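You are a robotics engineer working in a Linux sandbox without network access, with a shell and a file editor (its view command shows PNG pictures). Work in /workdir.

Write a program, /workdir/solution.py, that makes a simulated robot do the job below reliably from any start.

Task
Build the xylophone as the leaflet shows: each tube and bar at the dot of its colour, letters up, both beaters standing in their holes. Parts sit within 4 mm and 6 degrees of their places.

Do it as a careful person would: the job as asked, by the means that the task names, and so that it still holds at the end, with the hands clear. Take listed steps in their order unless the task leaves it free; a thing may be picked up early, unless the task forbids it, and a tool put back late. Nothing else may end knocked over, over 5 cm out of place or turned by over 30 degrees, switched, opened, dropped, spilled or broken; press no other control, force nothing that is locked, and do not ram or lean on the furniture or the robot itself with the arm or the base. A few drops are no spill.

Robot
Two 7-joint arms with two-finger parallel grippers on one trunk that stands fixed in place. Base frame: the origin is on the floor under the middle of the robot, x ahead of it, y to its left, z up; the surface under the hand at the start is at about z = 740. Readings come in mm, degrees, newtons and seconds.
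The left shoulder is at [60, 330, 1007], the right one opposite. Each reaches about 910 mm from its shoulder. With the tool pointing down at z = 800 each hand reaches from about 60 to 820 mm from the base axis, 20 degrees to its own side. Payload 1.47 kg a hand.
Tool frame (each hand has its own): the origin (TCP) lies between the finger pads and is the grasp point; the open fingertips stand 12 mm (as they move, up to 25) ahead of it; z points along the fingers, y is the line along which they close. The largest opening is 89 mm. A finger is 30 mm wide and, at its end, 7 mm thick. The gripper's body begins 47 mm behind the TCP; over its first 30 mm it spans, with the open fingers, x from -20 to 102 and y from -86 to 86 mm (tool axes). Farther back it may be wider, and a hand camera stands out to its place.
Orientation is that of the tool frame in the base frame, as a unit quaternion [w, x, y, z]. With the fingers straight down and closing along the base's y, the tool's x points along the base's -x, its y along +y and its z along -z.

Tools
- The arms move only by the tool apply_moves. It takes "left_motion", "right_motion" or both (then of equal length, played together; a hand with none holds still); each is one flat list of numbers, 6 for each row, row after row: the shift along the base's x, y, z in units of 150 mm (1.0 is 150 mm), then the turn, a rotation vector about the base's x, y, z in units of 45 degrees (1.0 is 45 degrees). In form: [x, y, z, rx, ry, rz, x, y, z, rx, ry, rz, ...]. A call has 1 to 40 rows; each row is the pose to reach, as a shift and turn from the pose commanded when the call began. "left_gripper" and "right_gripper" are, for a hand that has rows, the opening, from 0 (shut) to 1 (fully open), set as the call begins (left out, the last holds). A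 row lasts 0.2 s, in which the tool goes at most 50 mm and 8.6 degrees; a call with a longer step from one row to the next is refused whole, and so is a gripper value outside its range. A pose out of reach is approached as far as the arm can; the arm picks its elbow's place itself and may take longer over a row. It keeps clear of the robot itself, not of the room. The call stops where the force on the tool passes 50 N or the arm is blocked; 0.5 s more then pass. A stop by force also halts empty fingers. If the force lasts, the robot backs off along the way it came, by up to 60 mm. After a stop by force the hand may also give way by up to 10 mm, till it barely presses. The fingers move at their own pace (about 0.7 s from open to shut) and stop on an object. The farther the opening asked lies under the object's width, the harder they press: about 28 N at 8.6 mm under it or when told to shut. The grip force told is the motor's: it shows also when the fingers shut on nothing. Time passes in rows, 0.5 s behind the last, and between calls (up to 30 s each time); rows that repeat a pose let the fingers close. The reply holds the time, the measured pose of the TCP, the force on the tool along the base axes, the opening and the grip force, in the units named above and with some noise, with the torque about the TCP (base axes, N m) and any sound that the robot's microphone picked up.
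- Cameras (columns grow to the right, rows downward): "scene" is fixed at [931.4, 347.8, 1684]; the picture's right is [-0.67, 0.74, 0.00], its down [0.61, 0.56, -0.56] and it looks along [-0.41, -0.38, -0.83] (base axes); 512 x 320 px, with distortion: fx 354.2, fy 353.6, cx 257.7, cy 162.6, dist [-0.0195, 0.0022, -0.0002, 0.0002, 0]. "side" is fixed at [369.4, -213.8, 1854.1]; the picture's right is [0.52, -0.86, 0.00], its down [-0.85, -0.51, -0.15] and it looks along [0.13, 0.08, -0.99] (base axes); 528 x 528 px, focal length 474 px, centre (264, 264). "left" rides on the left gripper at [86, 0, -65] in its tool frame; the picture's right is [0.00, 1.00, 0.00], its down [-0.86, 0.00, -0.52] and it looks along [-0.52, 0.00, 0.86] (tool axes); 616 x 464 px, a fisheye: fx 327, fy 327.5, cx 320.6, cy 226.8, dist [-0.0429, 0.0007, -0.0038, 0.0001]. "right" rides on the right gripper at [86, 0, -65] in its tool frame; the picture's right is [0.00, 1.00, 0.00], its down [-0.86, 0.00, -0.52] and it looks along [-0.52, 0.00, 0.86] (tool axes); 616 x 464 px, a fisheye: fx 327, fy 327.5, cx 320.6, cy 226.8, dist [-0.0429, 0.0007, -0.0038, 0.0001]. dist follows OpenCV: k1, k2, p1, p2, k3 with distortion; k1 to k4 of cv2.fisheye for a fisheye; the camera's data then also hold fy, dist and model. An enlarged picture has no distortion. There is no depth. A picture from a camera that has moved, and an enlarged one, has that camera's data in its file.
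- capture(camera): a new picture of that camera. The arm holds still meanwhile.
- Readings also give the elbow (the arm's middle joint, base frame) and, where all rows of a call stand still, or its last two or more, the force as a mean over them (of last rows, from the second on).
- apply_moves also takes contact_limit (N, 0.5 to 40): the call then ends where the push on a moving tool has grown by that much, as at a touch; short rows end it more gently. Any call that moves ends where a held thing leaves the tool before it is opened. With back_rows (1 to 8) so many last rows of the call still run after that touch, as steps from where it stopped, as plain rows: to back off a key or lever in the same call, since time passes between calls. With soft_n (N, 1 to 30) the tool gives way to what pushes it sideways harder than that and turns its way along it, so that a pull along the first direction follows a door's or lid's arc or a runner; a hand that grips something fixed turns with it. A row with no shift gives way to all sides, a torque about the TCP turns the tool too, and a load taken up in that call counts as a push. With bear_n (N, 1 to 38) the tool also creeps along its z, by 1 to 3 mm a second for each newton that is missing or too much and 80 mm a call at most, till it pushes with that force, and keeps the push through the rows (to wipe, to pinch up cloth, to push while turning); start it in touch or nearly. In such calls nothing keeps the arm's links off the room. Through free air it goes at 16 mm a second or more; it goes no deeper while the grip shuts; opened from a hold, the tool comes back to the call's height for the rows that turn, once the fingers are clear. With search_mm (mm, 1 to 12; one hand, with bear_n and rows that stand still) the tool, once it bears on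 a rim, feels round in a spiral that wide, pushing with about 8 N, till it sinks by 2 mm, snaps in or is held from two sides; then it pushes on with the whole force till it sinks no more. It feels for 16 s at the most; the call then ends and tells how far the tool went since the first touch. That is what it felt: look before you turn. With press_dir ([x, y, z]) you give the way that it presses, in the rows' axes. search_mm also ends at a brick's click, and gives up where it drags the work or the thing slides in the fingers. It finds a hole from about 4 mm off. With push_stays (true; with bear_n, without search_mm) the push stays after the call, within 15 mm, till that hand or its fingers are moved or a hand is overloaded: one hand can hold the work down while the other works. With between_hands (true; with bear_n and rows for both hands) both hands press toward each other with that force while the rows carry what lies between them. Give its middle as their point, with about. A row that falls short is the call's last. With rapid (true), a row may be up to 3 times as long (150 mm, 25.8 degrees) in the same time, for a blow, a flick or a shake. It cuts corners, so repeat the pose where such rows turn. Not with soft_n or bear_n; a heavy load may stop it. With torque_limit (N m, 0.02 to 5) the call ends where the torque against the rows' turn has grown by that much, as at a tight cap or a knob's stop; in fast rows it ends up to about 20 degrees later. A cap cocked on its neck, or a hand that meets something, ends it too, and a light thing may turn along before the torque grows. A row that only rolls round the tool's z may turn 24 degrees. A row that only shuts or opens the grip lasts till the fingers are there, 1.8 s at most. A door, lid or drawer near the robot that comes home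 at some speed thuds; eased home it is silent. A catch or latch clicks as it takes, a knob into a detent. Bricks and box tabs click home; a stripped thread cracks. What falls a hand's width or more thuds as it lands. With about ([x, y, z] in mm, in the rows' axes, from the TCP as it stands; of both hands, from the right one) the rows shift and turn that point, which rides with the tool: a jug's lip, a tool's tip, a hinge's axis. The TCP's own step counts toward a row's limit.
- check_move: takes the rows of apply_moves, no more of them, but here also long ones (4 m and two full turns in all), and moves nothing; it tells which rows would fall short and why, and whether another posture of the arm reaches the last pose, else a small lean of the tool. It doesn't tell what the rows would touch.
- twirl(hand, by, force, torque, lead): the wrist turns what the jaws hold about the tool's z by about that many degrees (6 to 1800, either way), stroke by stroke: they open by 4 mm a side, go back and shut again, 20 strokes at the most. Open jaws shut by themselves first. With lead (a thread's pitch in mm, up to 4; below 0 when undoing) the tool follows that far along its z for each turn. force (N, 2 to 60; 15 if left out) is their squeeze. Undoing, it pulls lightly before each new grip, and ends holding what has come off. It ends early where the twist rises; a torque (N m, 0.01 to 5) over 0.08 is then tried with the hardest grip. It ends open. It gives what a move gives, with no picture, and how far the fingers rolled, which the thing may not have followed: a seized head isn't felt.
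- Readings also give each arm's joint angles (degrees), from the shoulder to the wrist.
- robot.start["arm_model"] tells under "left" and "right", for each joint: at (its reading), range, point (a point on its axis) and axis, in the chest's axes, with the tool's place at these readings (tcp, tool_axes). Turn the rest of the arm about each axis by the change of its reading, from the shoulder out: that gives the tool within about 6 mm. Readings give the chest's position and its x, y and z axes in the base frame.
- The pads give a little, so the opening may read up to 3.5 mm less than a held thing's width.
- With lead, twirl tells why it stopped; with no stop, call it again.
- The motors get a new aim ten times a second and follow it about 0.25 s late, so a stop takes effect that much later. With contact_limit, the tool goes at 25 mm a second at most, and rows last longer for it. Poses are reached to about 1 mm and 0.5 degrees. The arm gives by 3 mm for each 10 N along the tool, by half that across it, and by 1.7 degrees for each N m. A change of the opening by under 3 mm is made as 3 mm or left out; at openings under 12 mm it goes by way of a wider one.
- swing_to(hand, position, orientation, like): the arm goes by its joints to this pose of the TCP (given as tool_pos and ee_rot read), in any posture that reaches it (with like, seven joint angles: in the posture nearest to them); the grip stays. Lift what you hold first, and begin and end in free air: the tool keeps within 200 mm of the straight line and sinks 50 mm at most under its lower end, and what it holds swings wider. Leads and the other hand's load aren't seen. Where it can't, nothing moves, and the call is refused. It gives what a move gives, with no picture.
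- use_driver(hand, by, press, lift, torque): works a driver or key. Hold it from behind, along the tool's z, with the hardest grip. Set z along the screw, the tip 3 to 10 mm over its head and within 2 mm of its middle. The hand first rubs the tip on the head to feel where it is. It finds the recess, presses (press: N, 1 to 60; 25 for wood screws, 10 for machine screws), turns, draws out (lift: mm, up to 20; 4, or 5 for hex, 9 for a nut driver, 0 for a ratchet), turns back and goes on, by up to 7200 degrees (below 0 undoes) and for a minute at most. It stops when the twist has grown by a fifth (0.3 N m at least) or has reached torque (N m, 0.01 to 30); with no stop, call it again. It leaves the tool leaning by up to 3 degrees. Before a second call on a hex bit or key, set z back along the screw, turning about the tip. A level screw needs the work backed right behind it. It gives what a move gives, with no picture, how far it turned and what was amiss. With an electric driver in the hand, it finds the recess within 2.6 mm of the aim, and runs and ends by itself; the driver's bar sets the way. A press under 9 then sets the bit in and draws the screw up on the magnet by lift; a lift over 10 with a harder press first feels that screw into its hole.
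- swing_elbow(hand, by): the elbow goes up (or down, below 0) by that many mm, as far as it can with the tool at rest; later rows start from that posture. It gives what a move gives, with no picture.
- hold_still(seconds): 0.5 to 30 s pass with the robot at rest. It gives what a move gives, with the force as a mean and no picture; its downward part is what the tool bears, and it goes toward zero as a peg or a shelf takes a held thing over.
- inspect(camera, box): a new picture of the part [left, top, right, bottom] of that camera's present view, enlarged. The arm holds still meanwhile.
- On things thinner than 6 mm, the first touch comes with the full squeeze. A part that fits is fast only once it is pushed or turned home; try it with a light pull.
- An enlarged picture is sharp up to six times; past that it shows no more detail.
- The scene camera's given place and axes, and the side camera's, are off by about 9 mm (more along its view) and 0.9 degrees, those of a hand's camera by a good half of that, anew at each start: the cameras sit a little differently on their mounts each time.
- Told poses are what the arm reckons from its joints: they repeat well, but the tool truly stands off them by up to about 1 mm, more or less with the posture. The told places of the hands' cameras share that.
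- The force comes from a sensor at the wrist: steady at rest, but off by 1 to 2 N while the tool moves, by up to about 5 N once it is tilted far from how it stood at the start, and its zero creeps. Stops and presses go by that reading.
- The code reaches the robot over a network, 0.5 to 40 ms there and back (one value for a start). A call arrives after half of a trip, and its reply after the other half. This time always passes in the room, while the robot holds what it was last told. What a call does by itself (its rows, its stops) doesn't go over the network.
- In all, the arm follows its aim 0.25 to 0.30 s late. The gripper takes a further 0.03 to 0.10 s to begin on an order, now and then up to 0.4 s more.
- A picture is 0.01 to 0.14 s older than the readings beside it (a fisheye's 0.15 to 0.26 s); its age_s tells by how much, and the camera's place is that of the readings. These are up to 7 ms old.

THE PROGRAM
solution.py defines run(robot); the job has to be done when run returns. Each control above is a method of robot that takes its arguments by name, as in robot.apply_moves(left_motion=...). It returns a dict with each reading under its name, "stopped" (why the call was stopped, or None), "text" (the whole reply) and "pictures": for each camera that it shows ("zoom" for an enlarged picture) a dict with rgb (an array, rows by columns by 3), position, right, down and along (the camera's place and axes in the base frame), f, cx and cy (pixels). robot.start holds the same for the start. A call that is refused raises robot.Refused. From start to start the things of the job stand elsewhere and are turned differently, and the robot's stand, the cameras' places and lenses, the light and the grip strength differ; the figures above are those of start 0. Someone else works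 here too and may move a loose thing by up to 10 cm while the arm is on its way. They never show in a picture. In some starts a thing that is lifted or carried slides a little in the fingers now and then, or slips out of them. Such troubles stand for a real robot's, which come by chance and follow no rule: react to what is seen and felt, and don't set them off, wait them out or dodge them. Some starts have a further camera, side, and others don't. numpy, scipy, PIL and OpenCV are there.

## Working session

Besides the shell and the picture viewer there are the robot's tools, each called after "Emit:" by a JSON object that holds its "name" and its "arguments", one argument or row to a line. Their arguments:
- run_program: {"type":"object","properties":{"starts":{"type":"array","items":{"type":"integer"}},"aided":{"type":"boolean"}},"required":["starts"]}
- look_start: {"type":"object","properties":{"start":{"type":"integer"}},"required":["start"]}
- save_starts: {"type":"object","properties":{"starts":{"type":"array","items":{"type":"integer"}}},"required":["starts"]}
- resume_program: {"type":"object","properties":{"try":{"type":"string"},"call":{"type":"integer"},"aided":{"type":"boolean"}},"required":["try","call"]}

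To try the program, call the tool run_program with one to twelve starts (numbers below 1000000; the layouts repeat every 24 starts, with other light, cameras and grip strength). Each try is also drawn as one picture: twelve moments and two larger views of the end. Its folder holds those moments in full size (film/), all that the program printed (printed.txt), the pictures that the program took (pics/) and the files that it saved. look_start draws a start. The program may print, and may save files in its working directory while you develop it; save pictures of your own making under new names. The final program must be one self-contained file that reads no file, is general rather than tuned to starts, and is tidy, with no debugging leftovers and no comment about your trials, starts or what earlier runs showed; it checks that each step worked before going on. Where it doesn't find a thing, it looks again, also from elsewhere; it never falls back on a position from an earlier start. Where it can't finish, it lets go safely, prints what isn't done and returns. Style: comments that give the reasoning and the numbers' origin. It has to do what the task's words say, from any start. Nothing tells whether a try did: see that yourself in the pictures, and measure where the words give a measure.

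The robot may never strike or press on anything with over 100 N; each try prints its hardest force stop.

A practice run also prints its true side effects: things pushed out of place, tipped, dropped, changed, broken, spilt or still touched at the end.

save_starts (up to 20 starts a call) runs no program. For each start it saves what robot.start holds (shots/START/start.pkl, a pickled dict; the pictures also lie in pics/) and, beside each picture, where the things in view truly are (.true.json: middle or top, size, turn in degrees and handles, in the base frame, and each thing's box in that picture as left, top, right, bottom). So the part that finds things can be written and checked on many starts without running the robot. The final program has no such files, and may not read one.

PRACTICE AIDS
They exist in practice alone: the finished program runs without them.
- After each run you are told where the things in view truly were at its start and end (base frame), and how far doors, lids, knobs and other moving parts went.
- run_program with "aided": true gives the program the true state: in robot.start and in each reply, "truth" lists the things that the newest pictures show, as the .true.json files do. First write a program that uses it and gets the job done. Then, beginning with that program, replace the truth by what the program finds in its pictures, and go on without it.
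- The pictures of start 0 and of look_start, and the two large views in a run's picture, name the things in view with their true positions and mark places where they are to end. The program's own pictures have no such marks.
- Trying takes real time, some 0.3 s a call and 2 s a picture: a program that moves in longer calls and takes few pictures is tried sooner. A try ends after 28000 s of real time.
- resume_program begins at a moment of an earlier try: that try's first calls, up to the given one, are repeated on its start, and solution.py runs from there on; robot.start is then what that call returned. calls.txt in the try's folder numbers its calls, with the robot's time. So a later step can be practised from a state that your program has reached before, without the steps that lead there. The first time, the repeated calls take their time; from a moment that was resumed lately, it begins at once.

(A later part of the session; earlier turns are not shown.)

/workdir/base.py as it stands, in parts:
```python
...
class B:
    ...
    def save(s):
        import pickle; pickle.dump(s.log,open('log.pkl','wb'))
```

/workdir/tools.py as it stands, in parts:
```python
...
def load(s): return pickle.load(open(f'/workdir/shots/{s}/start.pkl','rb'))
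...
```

Emit:
{"name": "run_program", "arguments": {
  "starts": [144,145,146,147,148,149,150,151,152,153,154,155]
}}

```text
start 144: the program ran to its end; ended at 794 s after 424 calls; force stops 0; side effects: none; picture: runs/030_start144/film.png
truly, at the start (base frame, mm): xylophone frame middle [599.0, -98.0, 810.0], turned 172.0 degrees; red resonator middle [635.0, 275.0, 788.0], turned -90.0 degrees; red bar middle [564.0, -357.0, 760.0], turned 176.0 degrees; orange resonator middle [513.0, 97.0, 778.0], turned 161.0 degrees; orange bar middle [745.0, -377.0, 760.0], turned -180.0 degrees; yellow resonator middle [635.0, 195.0, 779.0], turned -90.0 degrees; yellow bar middle [455.0, -379.0, 760.0], turned -180.0 degrees; green resonator middle [588.0, 329.0, 769.0], turned -123.0 degrees; green bar middle [629.0, -378.0, 760.0], turned -180.0 degrees; blue resonator middle [495.0, 275.0, 771.0], turned -90.0 degrees; blue bar middle [513.0, -379.0, 760.0], turned -180.0 degrees; purple resonator middle [647.0, 112.0, 761.0], turned -58.0 degrees; purple bar middle [687.0, -377.0, 760.0], turned -180.0 degrees; xylophone beater middle [707.0, 276.0, 838.0], turned -90.0 degrees; xylophone beater middle [705.0, 195.0, 838.0], turned -90.0 degrees; tube board middle [595.0, 235.0, 762.0], turned -90.0 degrees
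truly, at the end (base frame, mm): xylophone frame middle [599.0, -98.0, 810.0], turned 172.0 degrees; red resonator middle [735.0, -116.0, 809.0], turned -158.0 degrees; red bar middle [736.0, -116.0, 865.0], turned 172.0 degrees; orange resonator middle [690.0, -111.0, 814.0], turned -173.0 degrees; orange bar middle [690.0, -110.0, 865.0], turned 172.0 degrees; yellow resonator middle [645.0, -104.0, 818.0], turned -8.0 degrees; yellow bar middle [644.0, -104.0, 865.0], turned 172.0 degrees; green resonator middle [599.0, -98.0, 823.0], turned -171.0 degrees; green bar middle [600.0, -98.0, 865.0], turned 172.0 degrees; blue resonator middle [554.0, -91.0, 826.0], turned -143.0 degrees; blue bar middle [553.0, -92.0, 865.0], turned 171.0 degrees; purple resonator middle [507.0, -85.0, 830.0], turned -22.0 degrees; purple bar middle [508.0, -85.0, 865.0], turned 172.0 degrees; xylophone beater middle [448.0, -113.0, 882.0], turned -113.0 degrees; xylophone beater middle [458.0, -43.0, 883.0], turned -98.0 degrees; recorder middle joint middle [467.0, 505.0, 760.0], turned -90.0 degrees
green tube: the left arm was stopped: stopped in row 12 (left hand): the held thing left the tool
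The xylophone is built.

start 145: the program ran to its end; ended at 640 s after 380 calls; force stops 0; side effects: none; picture: runs/030_start145/film.png
truly, at the start (base frame, mm): xylophone frame middle [607.0, 10.0, 810.0], turned 17.0 degrees; red resonator middle [635.0, 325.0, 788.0], turned -90.0 degrees; red bar middle [581.0, -330.0, 760.0], turned -180.0 degrees; orange resonator middle [495.0, 245.0, 783.0], turned -90.0 degrees; orange bar middle [786.0, -350.0, 758.0], turned 21.0 degrees; yellow resonator middle [614.0, 178.0, 774.0], turned -179.0 degrees; yellow bar middle [465.0, -330.0, 760.0], turned -180.0 degrees; green resonator middle [446.0, 193.0, 769.0], turned 45.0 degrees; green bar middle [639.0, -330.0, 760.0], turned -180.0 degrees; blue resonator middle [445.0, 379.0, 766.0], turned 26.0 degrees; blue bar middle [523.0, -330.0, 760.0], turned -180.0 degrees; purple resonator middle [560.0, 184.0, 761.0], turned -13.0 degrees; purple bar middle [697.0, -330.0, 760.0], turned -180.0 degrees; xylophone beater middle [705.0, 325.0, 837.0], turned -90.0 degrees; xylophone beater middle [705.0, 245.0, 837.0], turned -90.0 degrees; recorder middle joint middle [467.0, 555.0, 760.0], turned -90.0 degrees
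truly, at the end (base frame, mm): xylophone frame middle [607.0, 10.0, 810.0], turned 17.0 degrees; red resonator middle [476.0, -30.0, 809.0], turned -133.0 degrees; red bar middle [475.0, -30.0, 865.0], turned -163.0 degrees; orange resonator middle [519.0, -16.0, 814.0], turned -118.0 degrees; orange bar middle [520.0, -16.0, 865.0], turned -163.0 degrees; yellow resonator middle [563.0, -3.0, 818.0], turned 166.0 degrees; yellow bar middle [564.0, -4.0, 865.0], turned -163.0 degrees; green resonator middle [608.0, 10.0, 823.0], turned 32.0 degrees; green bar middle [607.0, 9.0, 865.0], turned -164.0 degrees; blue resonator middle [652.0, 23.0, 826.0], turned -15.0 degrees; blue bar middle [652.0, 23.0, 865.0], turned -164.0 degrees; purple resonator middle [695.0, 37.0, 830.0], turned -147.0 degrees; purple bar middle [696.0, 37.0, 865.0], turned -163.0 degrees; xylophone beater middle [760.0, 18.0, 883.0], turned -148.0 degrees; xylophone beater middle [740.0, 85.0, 883.0], turned -103.0 degrees; recorder foot joint middle [529.0, 480.0, 762.0], turned -90.0 degrees
The xylophone is built.

start 146: the program ran to its end; ended at 738 s after 415 calls; force stops 0; side effects: none; picture: runs/030_start146/film.png
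truly, at the start (base frame, mm): xylophone frame middle [654.0, -23.0, 810.0], turned 16.0 degrees; red resonator middle [699.0, 326.0, 788.0], turned -90.0 degrees; red bar middle [641.0, -320.0, 760.0], turned -179.0 degrees; orange resonator middle [572.0, 135.0, 778.0], turned -27.0 degrees; orange bar middle [815.0, -315.0, 760.0], turned -179.0 degrees; yellow resonator middle [699.0, 246.0, 779.0], turned -90.0 degrees; yellow bar middle [525.0, -357.0, 760.0], turned -3.0 degrees; green resonator middle [629.0, 326.0, 774.0], turned -90.0 degrees; green bar middle [699.0, -318.0, 760.0], turned -179.0 degrees; blue resonator middle [501.0, 368.0, 766.0], turned -142.0 degrees; blue bar middle [583.0, -321.0, 760.0], turned -179.0 degrees; purple resonator middle [629.0, 246.0, 766.0], turned -90.0 degrees; purple bar middle [757.0, -317.0, 760.0], turned -179.0 degrees; xylophone beater middle [768.0, 327.0, 838.0], turned -90.0 degrees; xylophone beater middle [769.0, 247.0, 837.0], turned -90.0 degrees; recorder middle joint middle [517.0, 555.0, 760.0], turned -90.0 degrees
truly, at the end (base frame, mm): xylophone frame middle [654.0, -23.0, 810.0], turned 16.0 degrees; red resonator middle [522.0, -61.0, 809.0], turned -133.0 degrees; red bar middle [522.0, -62.0, 865.0], turned -164.0 degrees; orange resonator middle [566.0, -48.0, 814.0], turned -60.0 degrees; orange bar middle [566.0, -49.0, 865.0], turned 16.0 degrees; yellow resonator middle [610.0, -35.0, 818.0], turned -118.0 degrees; yellow bar middle [609.0, -37.0, 865.0], turned 16.0 degrees; green resonator middle [654.0, -23.0, 823.0], turned -133.0 degrees; green bar middle [653.0, -23.0, 865.0], turned 16.0 degrees; blue resonator middle [699.0, -10.0, 826.0], turned 157.0 degrees; blue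 bar middle [698.0, -9.0, 865.0], turned -164.0 degrees; purple resonator middle [742.0, 3.0, 830.0], turned -86.0 degrees; purple bar middle [742.0, 2.0, 865.0], turned -164.0 degrees; xylophone beater middle [803.0, -14.0, 883.0], turned -103.0 degrees; xylophone beater middle [787.0, 50.0, 883.0], turned -134.0 degrees; recorder middle joint middle [517.0, 555.0, 760.0], turned -90.0 degrees
purple tube: the left arm was stopped: stopped in row 5 (left hand): the held thing left the tool
blue bar: the right arm was stopped: stopped in row 7 (right hand): the held thing left the tool
The xylophone is built.

start 147: the program ran to its end; ended at 680 s after 375 calls; force stops 0; side effects: none; picture: runs/030_start147/film.png
truly, at the start (base frame, mm): xylophone frame middle [604.0, -9.0, 810.0], turned 32.0 degrees; red resonator middle [635.0, 325.0, 788.0], turned -90.0 degrees; red bar middle [572.0, -327.0, 760.0], turned 178.0 degrees; orange resonator middle [498.0, 188.0, 778.0], turned 134.0 degrees; orange bar middle [758.0, -268.0, 757.0], turned 166.0 degrees; yellow resonator middle [620.0, 179.0, 774.0], turned 104.0 degrees; yellow bar middle [456.0, -323.0, 760.0], turned 178.0 degrees; green resonator middle [565.0, 325.0, 774.0], turned -90.0 degrees; green bar middle [630.0, -329.0, 760.0], turned 178.0 degrees; blue resonator middle [495.0, 325.0, 771.0], turned -90.0 degrees; blue bar middle [514.0, -325.0, 760.0], turned 178.0 degrees; purple resonator middle [565.0, 245.0, 766.0], turned -90.0 degrees; purple bar middle [683.0, -293.0, 759.0], turned -176.0 degrees; xylophone beater middle [705.0, 325.0, 838.0], turned -90.0 degrees; xylophone beater middle [705.0, 245.0, 837.0], turned -90.0 degrees; tube board middle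 [595.0, 285.0, 762.0], turned -90.0 degrees
truly, at the end (base frame, mm): xylophone frame middle [604.0, -9.0, 810.0], turned 32.0 degrees; red resonator middle [487.0, -82.0, 809.0], turned -133.0 degrees; red bar middle [487.0, -83.0, 865.0], turned -148.0 degrees; orange resonator middle [526.0, -56.0, 814.0], turned 106.0 degrees; orange bar middle [526.0, -57.0, 865.0], turned -149.0 degrees; yellow resonator middle [565.0, -33.0, 818.0], turned 76.0 degrees; yellow bar middle [565.0, -33.0, 865.0], turned -149.0 degrees; green resonator middle [605.0, -8.0, 823.0], turned -132.0 degrees; green bar middle [604.0, -8.0, 865.0], turned -148.0 degrees; blue resonator middle [643.0, 16.0, 826.0], turned -117.0 degrees; blue bar middle [643.0, 15.0, 865.0], turned 32.0 degrees; purple resonator middle [682.0, 39.0, 830.0], turned 137.0 degrees; purple bar middle [682.0, 39.0, 865.0], turned -149.0 degrees; xylophone beater middle [748.0, 39.0, 882.0], turned -88.0 degrees; xylophone beater middle [711.0, 99.0, 882.0], turned -103.0 degrees; recorder foot joint middle [530.0, 480.0, 762.0], turned -90.0 degrees
The xylophone is built.

start 148: the program ran to its end; ended at 665 s after 376 calls; force stops 0; side effects: none; picture: runs/030_start148/film.png
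truly, at the start (base frame, mm): xylophone frame middle [557.0, 25.0, 810.0], turned -163.0 degrees; red resonator middle [585.0, 425.0, 788.0], turned -90.0 degrees; red bar middle [540.0, -222.0, 760.0], turned 176.0 degrees; orange resonator middle [570.0, 243.0, 778.0], turned 139.0 degrees; orange bar middle [714.0, -236.0, 760.0], turned 176.0 degrees; yellow resonator middle [659.0, 234.0, 774.0], turned -104.0 degrees; yellow bar middle [424.0, -213.0, 760.0], turned 176.0 degrees; green resonator middle [400.0, 474.0, 769.0], turned 94.0 degrees; green bar middle [598.0, -227.0, 760.0], turned 176.0 degrees; blue resonator middle [407.0, 291.0, 766.0], turned -177.0 degrees; blue bar middle [482.0, -218.0, 760.0], turned 176.0 degrees; purple resonator middle [492.0, 222.0, 761.0], turned -166.0 degrees; purple bar middle [656.0, -231.0, 760.0], turned 176.0 degrees; xylophone beater middle [657.0, 426.0, 838.0], turned -90.0 degrees; xylophone beater middle [655.0, 344.0, 838.0], turned -90.0 degrees; tube board middle [545.0, 385.0, 762.0], turned -90.0 degrees
truly, at the end (base frame, mm): xylophone frame middle [557.0, 25.0, 810.0], turned -163.0 degrees; red resonator middle [690.0, 65.0, 809.0], turned -134.0 degrees; red bar middle [690.0, 64.0, 865.0], turned -163.0 degrees; orange resonator middle [646.0, 52.0, 814.0], turned 126.0 degrees; orange bar middle [645.0, 50.0, 865.0], turned -163.0 degrees; yellow resonator middle [601.0, 39.0, 818.0], turned -117.0 degrees; yellow bar middle [603.0, 39.0, 865.0], turned -164.0 degrees; green resonator middle [557.0, 25.0, 823.0], turned 37.0 degrees; green bar middle [558.0, 25.0, 865.0], turned -164.0 degrees; blue resonator middle [513.0, 12.0, 826.0], turned 154.0 degrees; blue bar middle [513.0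, 12.0, 865.0], turned -164.0 degrees; purple resonator middle [469.0, -1.0, 830.0], turned -121.0 degrees; purple bar middle [469.0, -1.0, 865.0], turned -164.0 degrees; xylophone beater middle [407.0, 17.0, 883.0], turned -104.0 degrees; xylophone beater middle [428.0, -52.0, 883.0], turned -119.0 degrees; recorder foot joint middle [480.0, 580.0, 762.0], turned -90.0 degrees
The xylophone is built.

start 149: the program ran to its end; ended at 628 s after 370 calls; force stops 0; side effects: none; picture: runs/030_start149/film.png
truly, at the start (base frame, mm): xylophone frame middle [601.0, -8.0, 810.0], turned 1.0 degrees; red resonator middle [652.0, 374.0, 788.0], turned -89.0 degrees; red bar middle [581.0, -280.0, 760.0], turned 180.0 degrees; orange resonator middle [513.0, 291.0, 783.0], turned -89.0 degrees; orange bar middle [773.0, -230.0, 758.0], turned -4.0 degrees; yellow resonator middle [663.0, 172.0, 774.0], turned -172.0 degrees; yellow bar middle [465.0, -280.0, 760.0], turned 180.0 degrees; green resonator middle [640.0, 427.0, 769.0], turned -133.0 degrees; green bar middle [639.0, -280.0, 760.0], turned 180.0 degrees; blue resonator middle [489.0, 425.0, 766.0], turned -108.0 degrees; blue bar middle [523.0, -280.0, 760.0], turned 180.0 degrees; purple resonator middle [580.0, 195.0, 761.0], turned -116.0 degrees; purple bar middle [697.0, -280.0, 760.0], turned 180.0 degrees; xylophone beater middle [723.0, 377.0, 838.0], turned -89.0 degrees; xylophone beater middle [723.0, 295.0, 838.0], turned -89.0 degrees; bar board middle [610.0, -280.0, 746.0], turned -90.0 degrees
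truly, at the end (base frame, mm): xylophone frame middle [601.0, -8.0, 810.0], turned 1.0 degrees; red resonator middle [463.0, -12.0, 809.0], turned -133.0 degrees; red bar middle [462.0, -12.0, 865.0], turned -179.0 degrees; orange resonator middle [509.0, -11.0, 814.0], turned -131.0 degrees; orange bar middle [509.0, -11.0, 865.0], turned 2.0 degrees; yellow resonator middle [555.0, -10.0, 818.0], turned 156.0 degrees; yellow bar middle [556.0, -10.0, 865.0], turned -178.0 degrees; green resonator middle [601.0, -8.0, 823.0], turned 180.0 degrees; green bar middle [601.0, -9.0, 865.0], turned -179.0 degrees; blue resonator middle [647.0, -7.0, 826.0], turned -169.0 degrees; blue bar middle [646.0, -7.0, 865.0], turned -178.0 degrees; purple resonator middle [693.0, -5.0, 830.0], turned 120.0 degrees; purple bar middle [692.0, -5.0, 865.0], turned -178.0 degrees; xylophone beater middle [750.0, -39.0, 883.0], turned -87.0 degrees; xylophone beater middle [747.0, 30.0, 882.0], turned -118.0 degrees; recorder foot joint middle [530.0, 530.0, 762.0], turned -90.0 degrees
The xylophone is built.

start 150: the program ran to its end; ended at 662 s after 382 calls; force stops 0; side effects: none; picture: runs/030_start150/film.png
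truly, at the start (base frame, mm): xylophone frame middle [674.0, -23.0, 810.0], turned -69.0 degrees; red resonator middle [635.0, 325.0, 788.0], turned -90.0 degrees; red bar middle [581.0, -330.0, 760.0], turned 180.0 degrees; orange resonator middle [493.0, 150.0, 778.0], turned 168.0 degrees; orange bar middle [755.0, -330.0, 760.0], turned 180.0 degrees; yellow resonator middle [635.0, 245.0, 779.0], turned -90.0 degrees; yellow bar middle [469.0, -280.0, 758.0], turned 4.0 degrees; green resonator middle [565.0, 325.0, 774.0], turned -90.0 degrees; green bar middle [639.0, -330.0, 760.0], turned 180.0 degrees; blue resonator middle [548.0, 381.0, 766.0], turned -9.0 degrees; blue bar middle [523.0, -330.0, 760.0], turned 180.0 degrees; purple resonator middle [565.0, 245.0, 766.0], turned -90.0 degrees; purple bar middle [697.0, -330.0, 760.0], turned 180.0 degrees; xylophone beater middle [707.0, 326.0, 838.0], turned -90.0 degrees; xylophone beater middle [705.0, 244.0, 838.0], turned -90.0 degrees; tube board middle [595.0, 285.0, 762.0], turned -90.0 degrees
truly, at the end (base frame, mm): xylophone frame middle [674.0, -23.0, 810.0], turned -69.0 degrees; red resonator middle [624.0, 106.0, 809.0], turned -113.0 degrees; red bar middle [625.0, 107.0, 865.0], turned -69.0 degrees; orange resonator middle [640.0, 63.0, 814.0], turned 161.0 degrees; orange bar middle [642.0, 62.0, 865.0], turned 111.0 degrees; yellow resonator middle [657.0, 20.0, 818.0], turned -98.0 degrees; yellow bar middle [657.0, 21.0, 865.0], turned 111.0 degrees; green resonator middle [674.0, -22.0, 823.0], turned -124.0 degrees; green bar middle [675.0, -22.0, 865.0], turned 112.0 degrees; blue resonator middle [691.0, -66.0, 826.0], turned -149.0 degrees; blue bar middle [690.0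, -65.0, 865.0], turned 112.0 degrees; purple resonator middle [707.0, -108.0, 830.0], turned -83.0 degrees; purple bar middle [708.0, -108.0, 865.0], turned 112.0 degrees; xylophone beater middle [697.0, -174.0, 883.0], turned -128.0 degrees; xylophone beater middle [760.0, -147.0, 882.0], turned -129.0 degrees; recorder foot joint middle [530.0, 480.0, 762.0], turned -90.0 degrees
The xylophone is built.

start 151: the program ran to its end; ended at 665 s after 378 calls; force stops 0; side effects: none; picture: runs/030_start151/film.png
truly, at the start (base frame, mm): xylophone frame middle [612.0, -39.0, 810.0], turned 162.0 degrees; red resonator middle [446.0, 290.0, 783.0], turned -91.0 degrees; red bar middle [579.0, -303.0, 760.0], turned 174.0 degrees; orange resonator middle [536.0, 157.0, 778.0], turned -41.0 degrees; orange bar middle [752.0, -320.0, 760.0], turned 174.0 degrees; yellow resonator middle [595.0, 164.0, 774.0], turned -78.0 degrees; yellow bar middle [463.0, -291.0, 760.0], turned 174.0 degrees; green resonator middle [565.0, 325.0, 774.0], turned -90.0 degrees; green bar middle [637.0, -308.0, 760.0], turned 174.0 degrees; blue resonator middle [581.0, 381.0, 766.0], turned -100.0 degrees; blue bar middle [521.0, -297.0, 760.0], turned 174.0 degrees; purple resonator middle [565.0, 245.0, 766.0], turned -90.0 degrees; purple bar middle [694.0, -314.0, 760.0], turned 174.0 degrees; xylophone beater middle [707.0, 326.0, 838.0], turned -90.0 degrees; xylophone beater middle [705.0, 244.0, 838.0], turned -90.0 degrees; tube board middle [595.0, 285.0, 762.0], turned -90.0 degrees
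truly, at the end (base frame, mm): xylophone frame middle [612.0, -39.0, 810.0], turned 162.0 degrees; red resonator middle [744.0, -82.0, 809.0], turned -138.0 degrees; red bar middle [743.0, -82.0, 865.0], turned 162.0 degrees; orange resonator middle [700.0, -68.0, 814.0], turned -63.0 degrees; orange bar middle [700.0, -68.0, 865.0], turned 163.0 degrees; yellow resonator middle [656.0, -53.0, 818.0], turned -127.0 degrees; yellow bar middle [657.0, -53.0, 865.0], turned 163.0 degrees; green resonator middle [613.0, -39.0, 823.0], turned -108.0 degrees; green bar middle [613.0, -38.0, 865.0], turned 163.0 degrees; blue resonator middle [568.0, -24.0, 826.0], turned -136.0 degrees; blue bar middle [568.0, -25.0, 865.0], turned 161.0 degrees; purple resonator middle [525.0, -10.0, 830.0], turned -108.0 degrees; purple bar middle [525.0, -10.0, 865.0], turned 161.0 degrees; xylophone beater middle [483.0, 40.0, 883.0], turned -93.0 degrees; xylophone beater middle [462.0, -27.0, 882.0], turned -108.0 degrees; recorder foot joint middle [530.0, 480.0, 762.0], turned -90.0 degrees
The xylophone is built.

start 152: the program ran to its end; ended at 841 s after 421 calls; force stops 0; side effects: none; picture: runs/030_start152/film.png
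truly, at the start (base frame, mm): xylophone frame middle [475.0, -4.0, 810.0], turned -85.0 degrees; red resonator middle [554.0, 330.0, 788.0], turned -89.0 degrees; red bar middle [545.0, -317.0, 760.0], turned 179.0 degrees; orange resonator middle [615.0, 179.0, 778.0], turned 78.0 degrees; orange bar middle [719.0, -319.0, 760.0], turned 179.0 degrees; yellow resonator middle [555.0, 250.0, 779.0], turned -89.0 degrees; yellow bar middle [430.0, -332.0, 760.0], turned -9.0 degrees; green resonator middle [484.0, 329.0, 774.0], turned -89.0 degrees; green bar middle [603.0, -317.0, 760.0], turned 179.0 degrees; blue resonator middle [414.0, 328.0, 771.0], turned -89.0 degrees; blue bar middle [487.0, -316.0, 760.0], turned 179.0 degrees; purple resonator middle [671.0, 166.0, 761.0], turned 85.0 degrees; purple bar middle [661.0, -318.0, 760.0], turned 179.0 degrees; xylophone beater middle [623.0, 331.0, 837.0], turned -89.0 degrees; xylophone beater middle [625.0, 251.0, 837.0], turned -89.0 degrees; bar board middle [574.0, -317.0, 746.0], turned -91.0 degrees
truly, at the end (base frame, mm): xylophone frame middle [475.0, -4.0, 810.0], turned -85.0 degrees; red resonator middle [462.0, 134.0, 809.0], turned -114.0 degrees; red bar middle [462.0, 134.0, 865.0], turned 95.0 degrees; orange resonator middle [466.0, 88.0, 814.0], turned 84.0 degrees; orange bar middle [467.0, 88.0, 865.0], turned 95.0 degrees; yellow resonator middle [470.0, 42.0, 818.0], turned -114.0 degrees; yellow bar middle [470.0, 42.0, 865.0], turned -85.0 degrees; green resonator middle [474.0, -3.0, 823.0], turned -129.0 degrees; green bar middle [474.0, -4.0, 865.0], turned 96.0 degrees; blue resonator middle [479.0, -50.0, 826.0], turned -129.0 degrees; blue bar middle [479.0, -49.0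, 865.0], turned 95.0 degrees; purple resonator middle [483.0, -96.0, 830.0], turned 72.0 degrees; purple bar middle [483.0, -95.0, 865.0], turned 95.0 degrees; xylophone beater middle [455.0, -154.0, 883.0], turned -99.0 degrees; xylophone beater middle [525.0, -148.0, 883.0], turned -114.0 degrees; recorder foot joint middle [480.0, 480.0, 762.0], turned -90.0 degrees
purple tube: the fingers shut to 0 mm, not 33
The xylophone is built.

start 153: the program ran to its end; ended at 655 s after 374 calls; force stops 0; side effects: none; picture: runs/030_start153/film.png
truly, at the start (base frame, mm): xylophone frame middle [630.0, -1.0, 810.0], turned -110.0 degrees; red resonator middle [594.0, 326.0, 788.0], turned -90.0 degrees; red bar middle [531.0, -330.0, 760.0], turned 180.0 degrees; orange resonator middle [441.0, 190.0, 778.0], turned -54.0 degrees; orange bar middle [705.0, -330.0, 760.0], turned 180.0 degrees; yellow resonator middle [594.0, 246.0, 779.0], turned -90.0 degrees; yellow bar middle [415.0, -330.0, 760.0], turned 180.0 degrees; green resonator middle [524.0, 326.0, 774.0], turned -90.0 degrees; green bar middle [589.0, -330.0, 760.0], turned 180.0 degrees; blue resonator middle [396.0, 377.0, 766.0], turned -138.0 degrees; blue bar middle [472.0, -240.0, 754.0], turned 178.0 degrees; purple resonator middle [463.0, 127.0, 761.0], turned -49.0 degrees; purple bar middle [647.0, -330.0, 760.0], turned 180.0 degrees; xylophone beater middle [664.0, 326.0, 837.0], turned -90.0 degrees; xylophone beater middle [664.0, 246.0, 837.0], turned -90.0 degrees; bar board middle [560.0, -330.0, 746.0], turned -90.0 degrees
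truly, at the end (base frame, mm): xylophone frame middle [630.0, -1.0, 810.0], turned -110.0 degrees; red resonator middle [678.0, 128.0, 809.0], turned -110.0 degrees; red bar middle [678.0, 128.0, 865.0], turned -110.0 degrees; orange resonator middle [662.0, 86.0, 814.0], turned -61.0 degrees; orange bar middle [662.0, 84.0, 865.0], turned -111.0 degrees; yellow resonator middle [646.0, 42.0, 818.0], turned -111.0 degrees; yellow bar middle [646.0, 41.0, 865.0], turned -110.0 degrees; green resonator middle [629.0, -1.0, 823.0], turned -95.0 degrees; green bar middle [629.0, -2.0, 865.0], turned -110.0 degrees; blue resonator middle [614.0, -44.0, 826.0], turned 51.0 degrees; blue bar middle [614.0, -45.0, 865.0], turned -111.0 degrees; purple resonator middle [597.0, -88.0, 830.0], turned -64.0 degrees; purple bar middle [598.0, -88.0, 865.0], turned -110.0 degrees; xylophone beater middle [547.0, -128.0, 883.0], turned -95.0 degrees; xylophone beater middle [610.0, -149.0, 883.0], turned -155.0 degrees; recorder foot joint middle [480.0, 480.0, 762.0], turned -90.0 degrees
The xylophone is built.

start 154: the program ran to its end; ended at 707 s after 395 calls; force stops 1, the hardest at 50 N; side effects: none; picture: runs/030_start154/film.png
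truly, at the start (base frame, mm): xylophone frame middle [653.0, -35.0, 810.0], turned -92.0 degrees; red resonator middle [639.0, 320.0, 788.0], turned -88.0 degrees; red bar middle [581.0, -330.0, 760.0], turned 180.0 degrees; orange resonator middle [486.0, 145.0, 778.0], turned -64.0 degrees; orange bar middle [789.0, -363.0, 753.0], turned -5.0 degrees; yellow resonator middle [642.0, 240.0, 779.0], turned -88.0 degrees; yellow bar middle [465.0, -330.0, 760.0], turned 180.0 degrees; green resonator middle [569.0, 318.0, 774.0], turned -88.0 degrees; green bar middle [639.0, -330.0, 760.0], turned 180.0 degrees; blue resonator middle [588.0, 375.0, 766.0], turned -8.0 degrees; blue bar middle [523.0, -330.0, 760.0], turned 180.0 degrees; purple resonator middle [572.0, 238.0, 766.0], turned -88.0 degrees; purple bar middle [697.0, -330.0, 760.0], turned 180.0 degrees; xylophone beater middle [711.0, 324.0, 838.0], turned -88.0 degrees; xylophone beater middle [711.0, 242.0, 838.0], turned -88.0 degrees; bar board middle [610.0, -330.0, 746.0], turned -90.0 degrees
truly, at the end (base frame, mm): xylophone frame middle [653.0, -35.0, 810.0], turned -92.0 degrees; red resonator middle [658.0, 103.0, 809.0], turned -121.0 degrees; red bar middle [657.0, 103.0, 865.0], turned 88.0 degrees; orange resonator middle [656.0, 57.0, 814.0], turned -67.0 degrees; orange bar middle [656.0, 57.0, 865.0], turned -92.0 degrees; yellow resonator middle [655.0, 12.0, 818.0], turned -109.0 degrees; yellow bar middle [654.0, 11.0, 865.0], turned -91.0 degrees; green resonator middle [652.0, -35.0, 823.0], turned -120.0 degrees; green bar middle [653.0, -35.0, 865.0], turned 88.0 degrees; blue resonator middle [650.0, -81.0, 826.0], turned -59.0 degrees; blue bar middle [651.0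, -81.0, 865.0], turned -91.0 degrees; purple resonator middle [649.0, -126.0, 830.0], turned -124.0 degrees; purple bar middle [650.0, -127.0, 865.0], turned -92.0 degrees; xylophone beater middle [684.0, -184.0, 883.0], turned -120.0 degrees; xylophone beater middle [614.0, -182.0, 883.0], turned -91.0 degrees; recorder foot joint middle [530.0, 480.0, 762.0], turned -90.0 degrees
orange bar: the fingers shut to 0 mm, not 34
The xylophone is built.

start 155: the program ran to its end; ended at 889 s after 490 calls; force stops 0; side effects: none; picture: runs/030_start155/film.png
truly, at the start (base frame, mm): xylophone frame middle [658.0, 48.0, 810.0], turned 15.0 degrees; red resonator middle [706.0, 429.0, 788.0], turned -92.0 degrees; red bar middle [629.0, -225.0, 760.0], turned -179.0 degrees; orange resonator middle [641.0, 280.0, 778.0], turned -70.0 degrees; orange bar middle [813.0, -256.0, 760.0], turned -13.0 degrees; yellow resonator middle [737.0, 233.0, 774.0], turned -153.0 degrees; yellow bar middle [513.0, -227.0, 760.0], turned -179.0 degrees; green resonator middle [636.0, 431.0, 774.0], turned -92.0 degrees; green bar middle [687.0, -225.0, 760.0], turned -179.0 degrees; blue resonator middle [566.0, 434.0, 771.0], turned -92.0 degrees; blue bar middle [571.0, -226.0, 760.0], turned -179.0 degrees; purple resonator middle [581.0, 247.0, 761.0], turned 105.0 degrees; purple bar middle [745.0, -224.0, 760.0], turned -179.0 degrees; xylophone beater middle [775.0, 426.0, 837.0], turned -92.0 degrees; xylophone beater middle [772.0, 346.0, 837.0], turned -92.0 degrees
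truly, at the end (base frame, mm): xylophone frame middle [658.0, 48.0, 810.0], turned 15.0 degrees; red resonator middle [525.0, 13.0, 809.0], turned -124.0 degrees; red bar middle [526.0, 13.0, 865.0], turned -165.0 degrees; orange resonator middle [570.0, 25.0, 814.0], turned -82.0 degrees; orange bar middle [569.0, 25.0, 865.0], turned 15.0 degrees; yellow resonator middle [614.0, 36.0, 818.0], turned -164.0 degrees; yellow bar middle [614.0, 36.0, 865.0], turned -164.0 degrees; green resonator middle [659.0, 49.0, 823.0], turned -134.0 degrees; green bar middle [658.0, 48.0, 865.0], turned -165.0 degrees; blue resonator middle [702.0, 60.0, 826.0], turned -135.0 degrees; blue bar middle [702.0, 61.0, 865.0], turned -165.0 degrees; purple resonator middle [746.0, 71.0, 830.0], turned -31.0 degrees; purple bar middle [748.0, 72.0, 865.0], turned 15.0 degrees; xylophone beater middle [809.0, 52.0, 883.0], turned -78.0 degrees; xylophone beater middle [794.0, 119.0, 883.0], turned -93.0 degrees; recorder foot joint middle [580.0, 580.0, 762.0], turned -90.0 degrees
purple bar: the right arm was stopped: stopped in row 17 (right hand): the held thing left the tool
purple bar: the right arm was stopped: stopped in row 5 (right hand): the held thing left the tool
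The xylophone is built.
```

```bash
cd /workdir; md5sum solution.py final_a.py; ls runs | tail -20; ls runs/030_start154; wc -l runs/030_start154/calls.txt; cat runs/030_start154/printed.txt
```

```text
aa81896c7ee547b4ce582d3a51a5e8ee  solution.py
aa81896c7ee547b4ce582d3a51a5e8ee  final_a.py
027_start141
027_start142
027_start143
028_start140
029_start0
029_start15
029_start20
029_start22
030_start144
030_start145
030_start146
030_start147
030_start148
030_start149
030_start150
030_start151
030_start152
030_start153
030_start154
030_start155
calls.txt
film
film.png
pics
printed.txt
solution.py
395 runs/030_start154/calls.txt
orange bar: the fingers shut to 0 mm, not 34
The xylophone is built.
```

```bash
cd /workdir; grep -n -i "stop\|force" runs/030_start154/calls.txt | head -40; head -20 runs/030_start154/calls.txt | cut -c1-250
```

```text
1 4.1 s swing_to
2 7.1 s swing_to
3 9.5 s swing_to
4 11.5 s apply_moves
5 11.5 s capture
6 16.1 s swing_to
7 17.3 s apply_moves
8 17.3 s capture
9 18.6 s apply_moves
10 23.1 s swing_to
11 24.4 s apply_moves
12 24.5 s capture
13 26.0 s apply_moves
14 28.1 s swing_to
15 29.3 s apply_moves
16 29.3 s capture
17 30.7 s apply_moves
18 32.9 s swing_to
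19 34.1 s apply_moves
20 34.1 s capture
```

View /workdir/runs/030_start154/film.png

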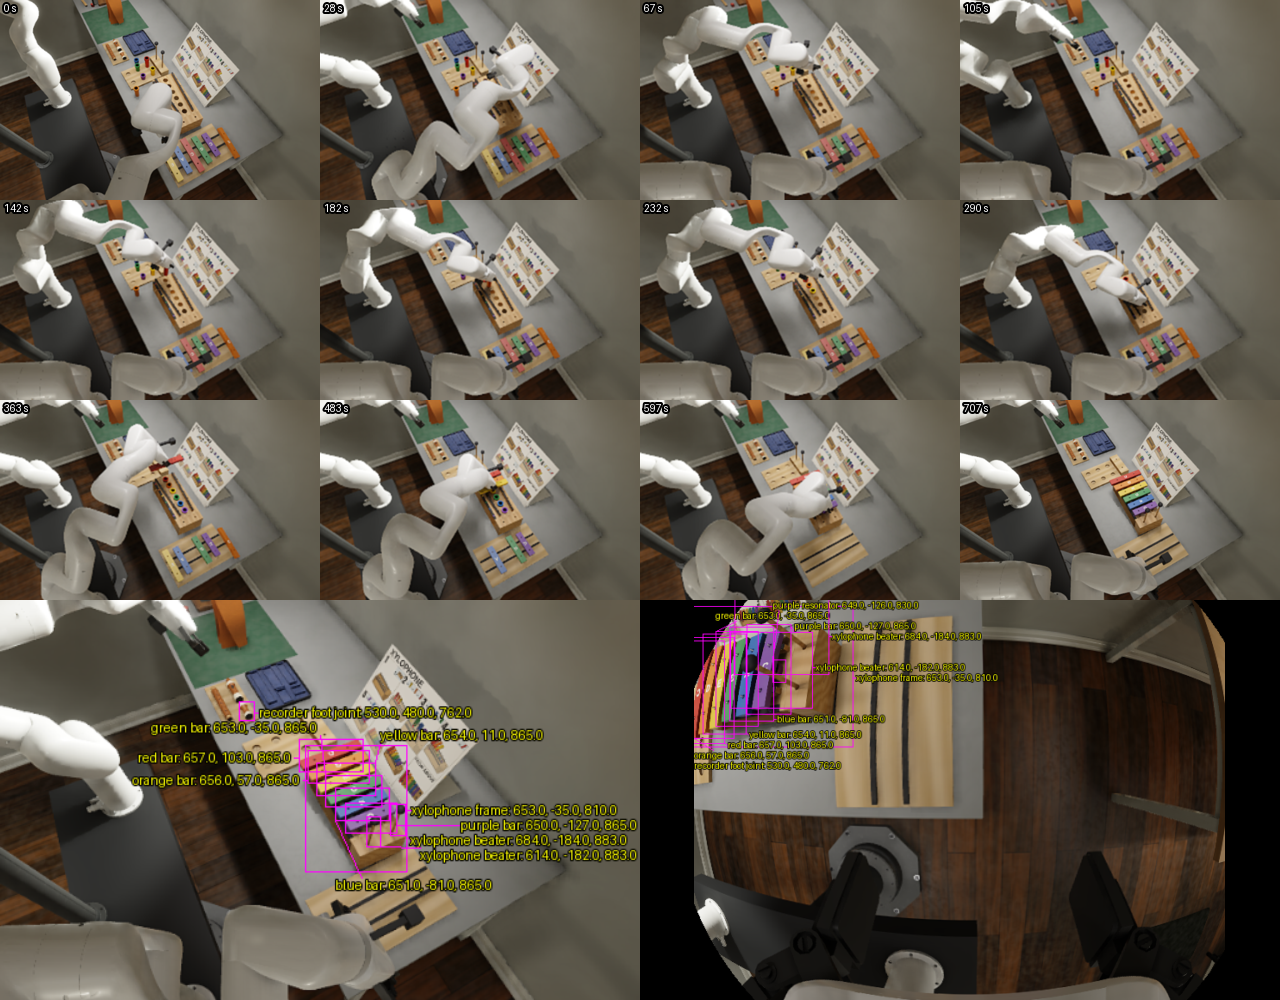

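```bash
cd /workdir; cat runs/030_start154/calls.txt | awk '{printf "%s|", $0} END {print ""}' | sed 's/apply_moves/m/g; s/ s / /g; s/capture/C/g; s/swing_to/S/g' | cut -c1-7000; ls runs/030_start154/pics | tr '\n' ' '
```

```text
1 4.1 S|2 7.1 S|3 9.5 S|4 11.5 m|5 11.5 C|6 16.1 S|7 17.3 m|8 17.3 C|9 18.6 m|10 23.1 S|11 24.4 m|12 24.5 C|13 26.0 m|14 28.1 S|15 29.3 m|16 29.3 C|17 30.7 m|18 32.9 S|19 34.1 m|20 34.1 C|21 35.5 m|22 37.2 S|23 38.5 m|24 38.5 C|25 39.8 m|26 42.0 S|27 43.2 m|28 43.2 C|29 59.6 S|30 60.8 m|31 60.9 C|32 63.0 S|33 64.2 m|34 67.3 S|35 68.5 m|36 68.5 C|37 69.8 m|38 74.2 S|39 75.5 m|40 75.6 C|41 78.8 m|42 80.9 S|43 82.1 m|44 82.1 C|45 83.4 m|46 85.7 S|47 86.9 m|48 87.0 C|49 88.3 m|50 90.2 S|51 91.4 m|52 91.4 C|53 92.7 m|54 95.1 S|55 96.3 m|56 96.3 C|57 105.0 S|58 106.2 m|59 106.2 C|60 113.7 S|61 114.9 m|62 114.9 C|63 119.2 S|64 120.6 m|65 120.7 C|66 122.6 m|67 124.0 m|68 125.3 S|69 126.9 m|70 126.9 C|71 134.1 m|72 135.7 m|73 137.3 m|74 142.0 m|75 142.0 C|76 144.3 m|77 144.3 C|78 145.7 m|79 146.9 m|80 149.4 m|81 153.4 m|82 154.8 m|83 156.4 m|84 157.6 m|85 157.6 C|86 159.6 m|87 161.1 S|88 162.9 m|89 163.0 C|90 169.9 m|91 171.5 m|92 173.1 m|93 177.5 m|94 177.6 C|95 179.8 m|96 179.8 C|97 181.2 m|98 182.4 m|99 185.2 m|100 188.8 m|101 190.2 m|102 191.7 m|103 192.9 m|104 193.0 C|105 194.9 m|106 196.2 S|107 198.0 m|108 198.0 C|109 207.2 m|110 208.5 m|111 210.1 m|112 215.0 m|113 215.1 C|114 217.3 m|115 217.3 C|116 218.7 m|117 219.9 m|118 222.7 m|119 225.9 m|120 227.3 m|121 228.8 m|122 230.0 m|123 230.1 C|124 232.0 m|125 233.8 S|126 235.6 m|127 235.6 C|128 239.6 m|129 241.2 m|130 242.8 m|131 247.9 m|132 249.9 m|133 249.9 C|134 252.2 m|135 252.2 C|136 253.5 m|137 254.7 m|138 257.5 m|139 260.1 m|140 261.5 m|141 263.1 m|142 264.3 m|143 264.3 C|144 266.3 m|145 268.1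 S|146 269.9 m|147 269.9 C|148 273.8 m|149 275.4 m|150 277.0 m|151 282.2 m|152 285.4 m|153 285.4 C|154 287.6 m|155 287.7 C|156 289.0 m|157 290.2 m|158 293.0 m|159 295.2 m|160 296.6 m|161 298.2 m|162 299.4 m|163 299.4 C|164 301.3 m|165 303.2 S|166 305.0 m|167 305.0 C|168 308.9 m|169 310.3 m|170 311.9 m|171 317.0 m|172 319.4 m|173 319.4 C|174 321.7 m|175 321.8 C|176 323.2 m|177 324.4 m|178 327.1 m|179 328.9 m|180 330.3 m|181 331.9 m|182 333.1 m|183 333.1 C|184 335.1 m|185 337.9 S|186 339.0 m|187 340.6 m|188 343.0 S|189 345.0 m|190 345.0 C|191 350.7 m|192 352.3 m|193 353.9 m|194 358.9 m|195 363.3 m|196 363.4 C|197 366.1 m|198 366.1 C|199 367.4 m|200 368.6 m|201 371.4 m|202 373.2 m|203 374.6 m|204 376.2 m|205 377.4 m|206 377.4 C|207 381.4 m|208 384.6 S|209 386.5 m|210 386.6 C|211 394.4 m|212 395.7 m|213 397.3 m|214 398.7 m|215 400.7 m|216 402.9 S|217 404.1 m|218 404.1 C|219 407.8 m|220 410.1 S|221 412.1 m|222 412.1 C|223 417.7 m|224 417.7 C|225 420.7 m|226 420.7 C|227 425.7 m|228 427.3 m|229 428.9 m|230 433.9 m|231 438.1 m|232 438.2 C|233 440.7 m|234 440.7 C|235 442.0 m|236 443.2 m|237 445.8 m|238 447.4 m|239 448.8 m|240 450.4 m|241 451.6 m|242 451.6 C|243 453.6 m|244 456.2 S|245 458.2 m|246 458.2 C|247 460.7 m|248 460.8 C|249 465.7 m|250 467.1 m|251 468.7 m|252 474.5 m|253 477.5 m|254 477.6 C|255 480.1 m|256 480.1 C|257 481.4 m|258 482.6 m|259 485.4 m|260 486.8 m|261 488.2 m|262 489.8 m|263 490.9 m|264 491.0 C|265 493.2 m|266 496.9 S|267 498.9 m|268 498.9 C|269 504.8 m|270 504.9 C|271 509.1 m|272 510.5 m|273 512.1 m|274 517.5 m|275 519.7 m|276 519.7 C|277 522.2 m|278 522.3 C|279 523.6 m|280 524.8 m|281 527.4 m|282 528.8 m|283 530.1 m|284 531.7 m|285 533.1 m|286 533.1 C|287 535.0 m|288 537.2 S|289 539.1 m|290 539.2 C|291 543.2 m|292 544.8 m|293 546.4 m|294 551.4 m|295 553.0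 m|296 553.0 C|297 555.5 m|298 555.6 C|299 556.9 m|300 558.0 m|301 560.6 m|302 562.0 m|303 563.4 m|304 565.0 m|305 566.2 m|306 566.2 C|307 568.1 m|308 570.0 S|309 572.0 m|310 572.1 C|311 574.6 m|312 574.7 C|313 578.9 m|314 580.5 m|315 582.1 m|316 587.1 m|317 588.1 m|318 588.1 C|319 590.4 m|320 590.5 C|321 591.8 m|322 593.0 m|323 595.7 m|324 597.1 m|325 598.5 m|326 600.1 m|327 601.3 m|328 601.3 C|329 602.9 m|330 604.8 S|331 606.0 m|332 607.6 m|333 609.9 S|334 611.1 m|335 611.1 C|336 615.7 m|337 617.3 m|338 619.1 m|339 624.2 m|340 628.0 m|341 628.0 C|342 628.1 inspect|343 631.0 m|344 631.0 C|345 631.1 inspect|346 632.6 m|347 633.8 m|348 637.6 m|349 640.5 m|350 641.8 m|351 643.4 m|352 644.6 m|353 644.6 C|354 646.0 m|355 648.9 S|356 651.0 m|357 651.1 C|358 654.8 m|359 656.2 m|360 658.0 m|361 663.1 m|362 665.2 m|363 665.3 C|364 665.4 inspect|365 668.1 m|366 668.1 C|367 668.2 inspect|368 669.7 m|369 670.9 m|370 674.7 m|371 677.5 m|372 678.9 m|373 680.5 m|374 681.7 m|375 681.7 C|376 683.0 m|377 685.4 S|378 687.4 m|379 687.5 C|380 688.7 m|381 690.0 S|382 691.4 m|383 691.4 C|384 693.1 m|385 694.5 S|386 695.9 m|387 695.9 C|388 697.6 m|389 699.9 S|390 701.0 m|391 702.7 S|392 703.9 m|393 703.9 C|394 705.6 S|395 706.8 m|
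000_left.json 000_left.png 000_right.json 000_right.png 000_scene.json 000_scene.png 000_side.json 000_side.png 006_right.json 006_right.png 010_right.json 010_right.png 015_right.json 015_right.png 020_right.json 020_right.png 025_right.json 025_right.png 029_right.json 029_right.png 034_right.json 034_right.png 038_right.json 038_right.png 044_left.json 044_left.png 049_left.json 049_left.png 054_left.json 054_left.png 059_left.json 059_left.png 063_left.json 063_left.png 068_left.json 068_left.png 072_left.json 072_left.png 076_left.json 076_left.png 080_left.json 080_left.png 085_left.json 085_left.png 092_left.json 092_left.png 094_left.json 094_left.png 103_left.json 103_left.png 108_left.json 108_left.png 114_left.json 114_left.png 116_left.json 116_left.png 126_left.json 126_left.png 130_left.json 130_left.png 136_left.json 136_left.png 138_left.json 138_left.png 147_left.json 147_left.png 152_left.json 152_left.png 159_left.json 159_left.png 161_left.json 161_left.png 170_left.json 170_left.png 174_left.json 174_left.png 181_left.json 181_left.png 183_left.json 183_left.png 192_left.json 192_left.png 196_left.json 196_left.png 203_left.json 203_left.png 205_left.json 205_left.png 214_left.json 214_left.png 222_right.json 222_right.png 229_right.json 229_right.png 231_right.json 231_right.png 239_right.json 239_right.png 244_right.json 244_right.png 252_right.json 252_right.png 257_right.json 257_right.png 259_right.json 259_right.png 261_right.json 261_right.png 268_right.json 268_right.png 270_right.json 270_right.png 278_right.json 278_right.png 283_right.json 283_right.png 285_right.json 285_right.png 291_right.json 291_right.png 293_right.json 293_right.png 302_right.json 302_right.png 306_right.json 306_right.png 308_right.json 308_right.png 315_right.json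 315_right.png 317_right.json 317_right.png 325_right.json 325_right.png 330_right.json 330_right.png 336_right.json 336_right.png 338_right.json 338_right.png 347_right.json 347_right.png 351_right.json 351_right.png 353_right.json 353_right.png 359_right.json 359_right.png 361_right.json 361_right.png 370_right.json 370_right.png 377_left.json 377_left.png 383_left.json 383_left.png 384_zoom.json 384_zoom.png 387_left.json 387_left.png 388_zoom.json 388_zoom.png 396_left.json 396_left.png 400_left.json 400_left.png 407_left.json 407_left.png 408_zoom.json 408_zoom.png 410_left.json 410_left.png 411_zoom.json 411_zoom.png 419_left.json 419_left.png 423_left.json 423_left.png 427_left.json 427_left.png 431_left.json 431_left.png 438_right.json 438_right.png 
```

```bash
cd /workdir; python3 - <<'E'
from PIL import Image
import json
d='runs/030_start154/pics/'
n=['239_right','244_right','252_right','257_right']
im=Image.new('RGB',(1232,928))
for i,k in enumerate(n):
    im.paste(Image.open(d+k+'.png').convert('RGB').resize((616,464)),((i%2)*616,(i//2)*464))
    j=json.load(open(d+k+'.json')); print(k,{a:j[a] for a in j if a in('position','along','age_s')})
im.save('/tmp/v154.png')
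E
grep -n "def " src/g_*.py src/h_job.py | head -100; ls src
```

```text
239_right {'position': [691.8, 102.2, 1044.4], 'along': [-0.0201, -0.007, -0.9998], 'age_s': 0.222}
244_right {'position': [835.8, -388.0, 941.4], 'along': [-0.0614, 0.3338, -0.9407], 'age_s': 0.227}
252_right {'position': [652.2, -34.9, 1118.8], 'along': [0.0007, 0.0047, -1.0], 'age_s': 0.237}
257_right {'position': [838.0, -365.2, 941.2], 'along': [-0.0618, 0.3402, -0.9384], 'age_s': 0.228}
src/g_scene.py:14:def table(top):
src/g_scene.py:18:def cell_of(points):
src/g_scene.py:32:    def __init__(self, even, known):
src/g_scene.py:41:    def distance(self, points):
src/g_scene.py:48:    def __init__(self, robot):
src/g_scene.py:59:    def solids(self, without=None):
src/g_scene.py:66:    def obstacles(self, part, level=TABLE + 5):
src/g_scene.py:70:    def clutter(self):
src/g_scene.py:75:    def go(self, *waypoints, **options):
src/g_scene.py:80:    def carry(self, goal, load=(), droop=0.0):
src/g_scene.py:102:    def travel(self, arm, goal, opening):
src/g_scene.py:125:    def park(self):
src/g_scene.py:130:    def look_at(self, target, distance, tilt=31, bearing=0, arm=None):
src/g_scene.py:145:    def fit_frame(self, view, guess, screens=()):
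src/g_scene.py:153:    def spot_frame(self, view, screens=()):
src/g_scene.py:162:    def set_frame(self, T):
src/g_scene.py:168:    def find_frame(self, arm):
src/g_scene.py:175:    def review_frame(self):
src/g_scene.py:179:    def calibrate_camera(self, arm):
src/g_scene.py:204:    def follow_frame(self, view, screens=()):
src/g_scene.py:218:    def stranger(self, part, T):
src/g_scene.py:225:    def spot(self, view, part, centre, radius, rests, mistaken=()):
src/g_scene.py:231:        def possible(T):
src/g_scene.py:241:        def weigh(sightings, handicap=0.0):
src/g_scene.py:254:    def note_even_spots(self, view):
src/g_scene.py:260:    def survey(self, arm, parts, spots):
src/g_scene.py:273:    def take_stock(self):
src/g_scene.py:283:    def note_board(self):
src/g_scene.py:293:    def confirm(self, part):
src/g_scene.py:305:    def search(self, part):
src/g_scene.py:323:    def look_closely(self, view, wanted):
src/g_scene.py:347:    def check(self, view, part):
src/h_job.py:12:    def __init__(self, robot):
src/h_job.py:20:    def places(self, part):
src/h_job.py:25:    def open_spots(self, here, part, solids):
src/h_job.py:37:    def stands(self, arm, part):
src/h_job.py:44:        def righting_cost(T):
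src/h_job.py:63:    def plan(self, part):
src/h_job.py:70:        def examine(cost, option, bound):
src/h_job.py:80:        def directly(solids):
src/h_job.py:87:        def by_a_stand(arm, solids):
src/h_job.py:91:        def by_a_grip(solids):
src/h_job.py:94:        def warily(plan):
src/h_job.py:99:        def by_a_drag():
src/h_job.py:113:    def look_from(self, hover, plan, part):
src/h_job.py:126:    def approach(self, part):
src/h_job.py:150:    def pick(self, part, plan):
src/h_job.py:177:    def drag(self, part, plan):
src/h_job.py:194:    def held(self):
src/h_job.py:198:    def feel_hold(self):
src/h_job.py:202:    def refit(self, view, shape, play, pivot, slides):
src/h_job.py:209:        def fit(guess, slack=play):
src/h_job.py:230:    def slants(self, angles):
src/h_job.py:234:    def measure_grip(self, view, part):
src/h_job.py:253:    def measure_tip(self, view, beater):
src/h_job.py:271:    def steer(self, goal, **options):
src/h_job.py:280:    def choose_put(self, part, puts):
src/h_job.py:286:    def hover(self, part, put, offset):
src/h_job.py:302:    def line_up(self, part, offset):
src/h_job.py:322:    def likeliest(self, part):
src/h_job.py:335:    def insert(self, part):
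src/h_job.py:362:    def set_down(self, part, stands):
src/h_job.py:376:    def let_go(self, part):
src/h_job.py:383:    def recover(self, part):
src/h_job.py:399:    def install(self, part):
src/h_job.py:429:    def inspect(self):
src/h_job.py:439:    def build(self):
src/h_job.py:453:def run(robot):
a_head.py
b_view.py
c_frame.py
d_parts.py
e_arm.py
f_plan.py
g_scene.py
h_job.py
```

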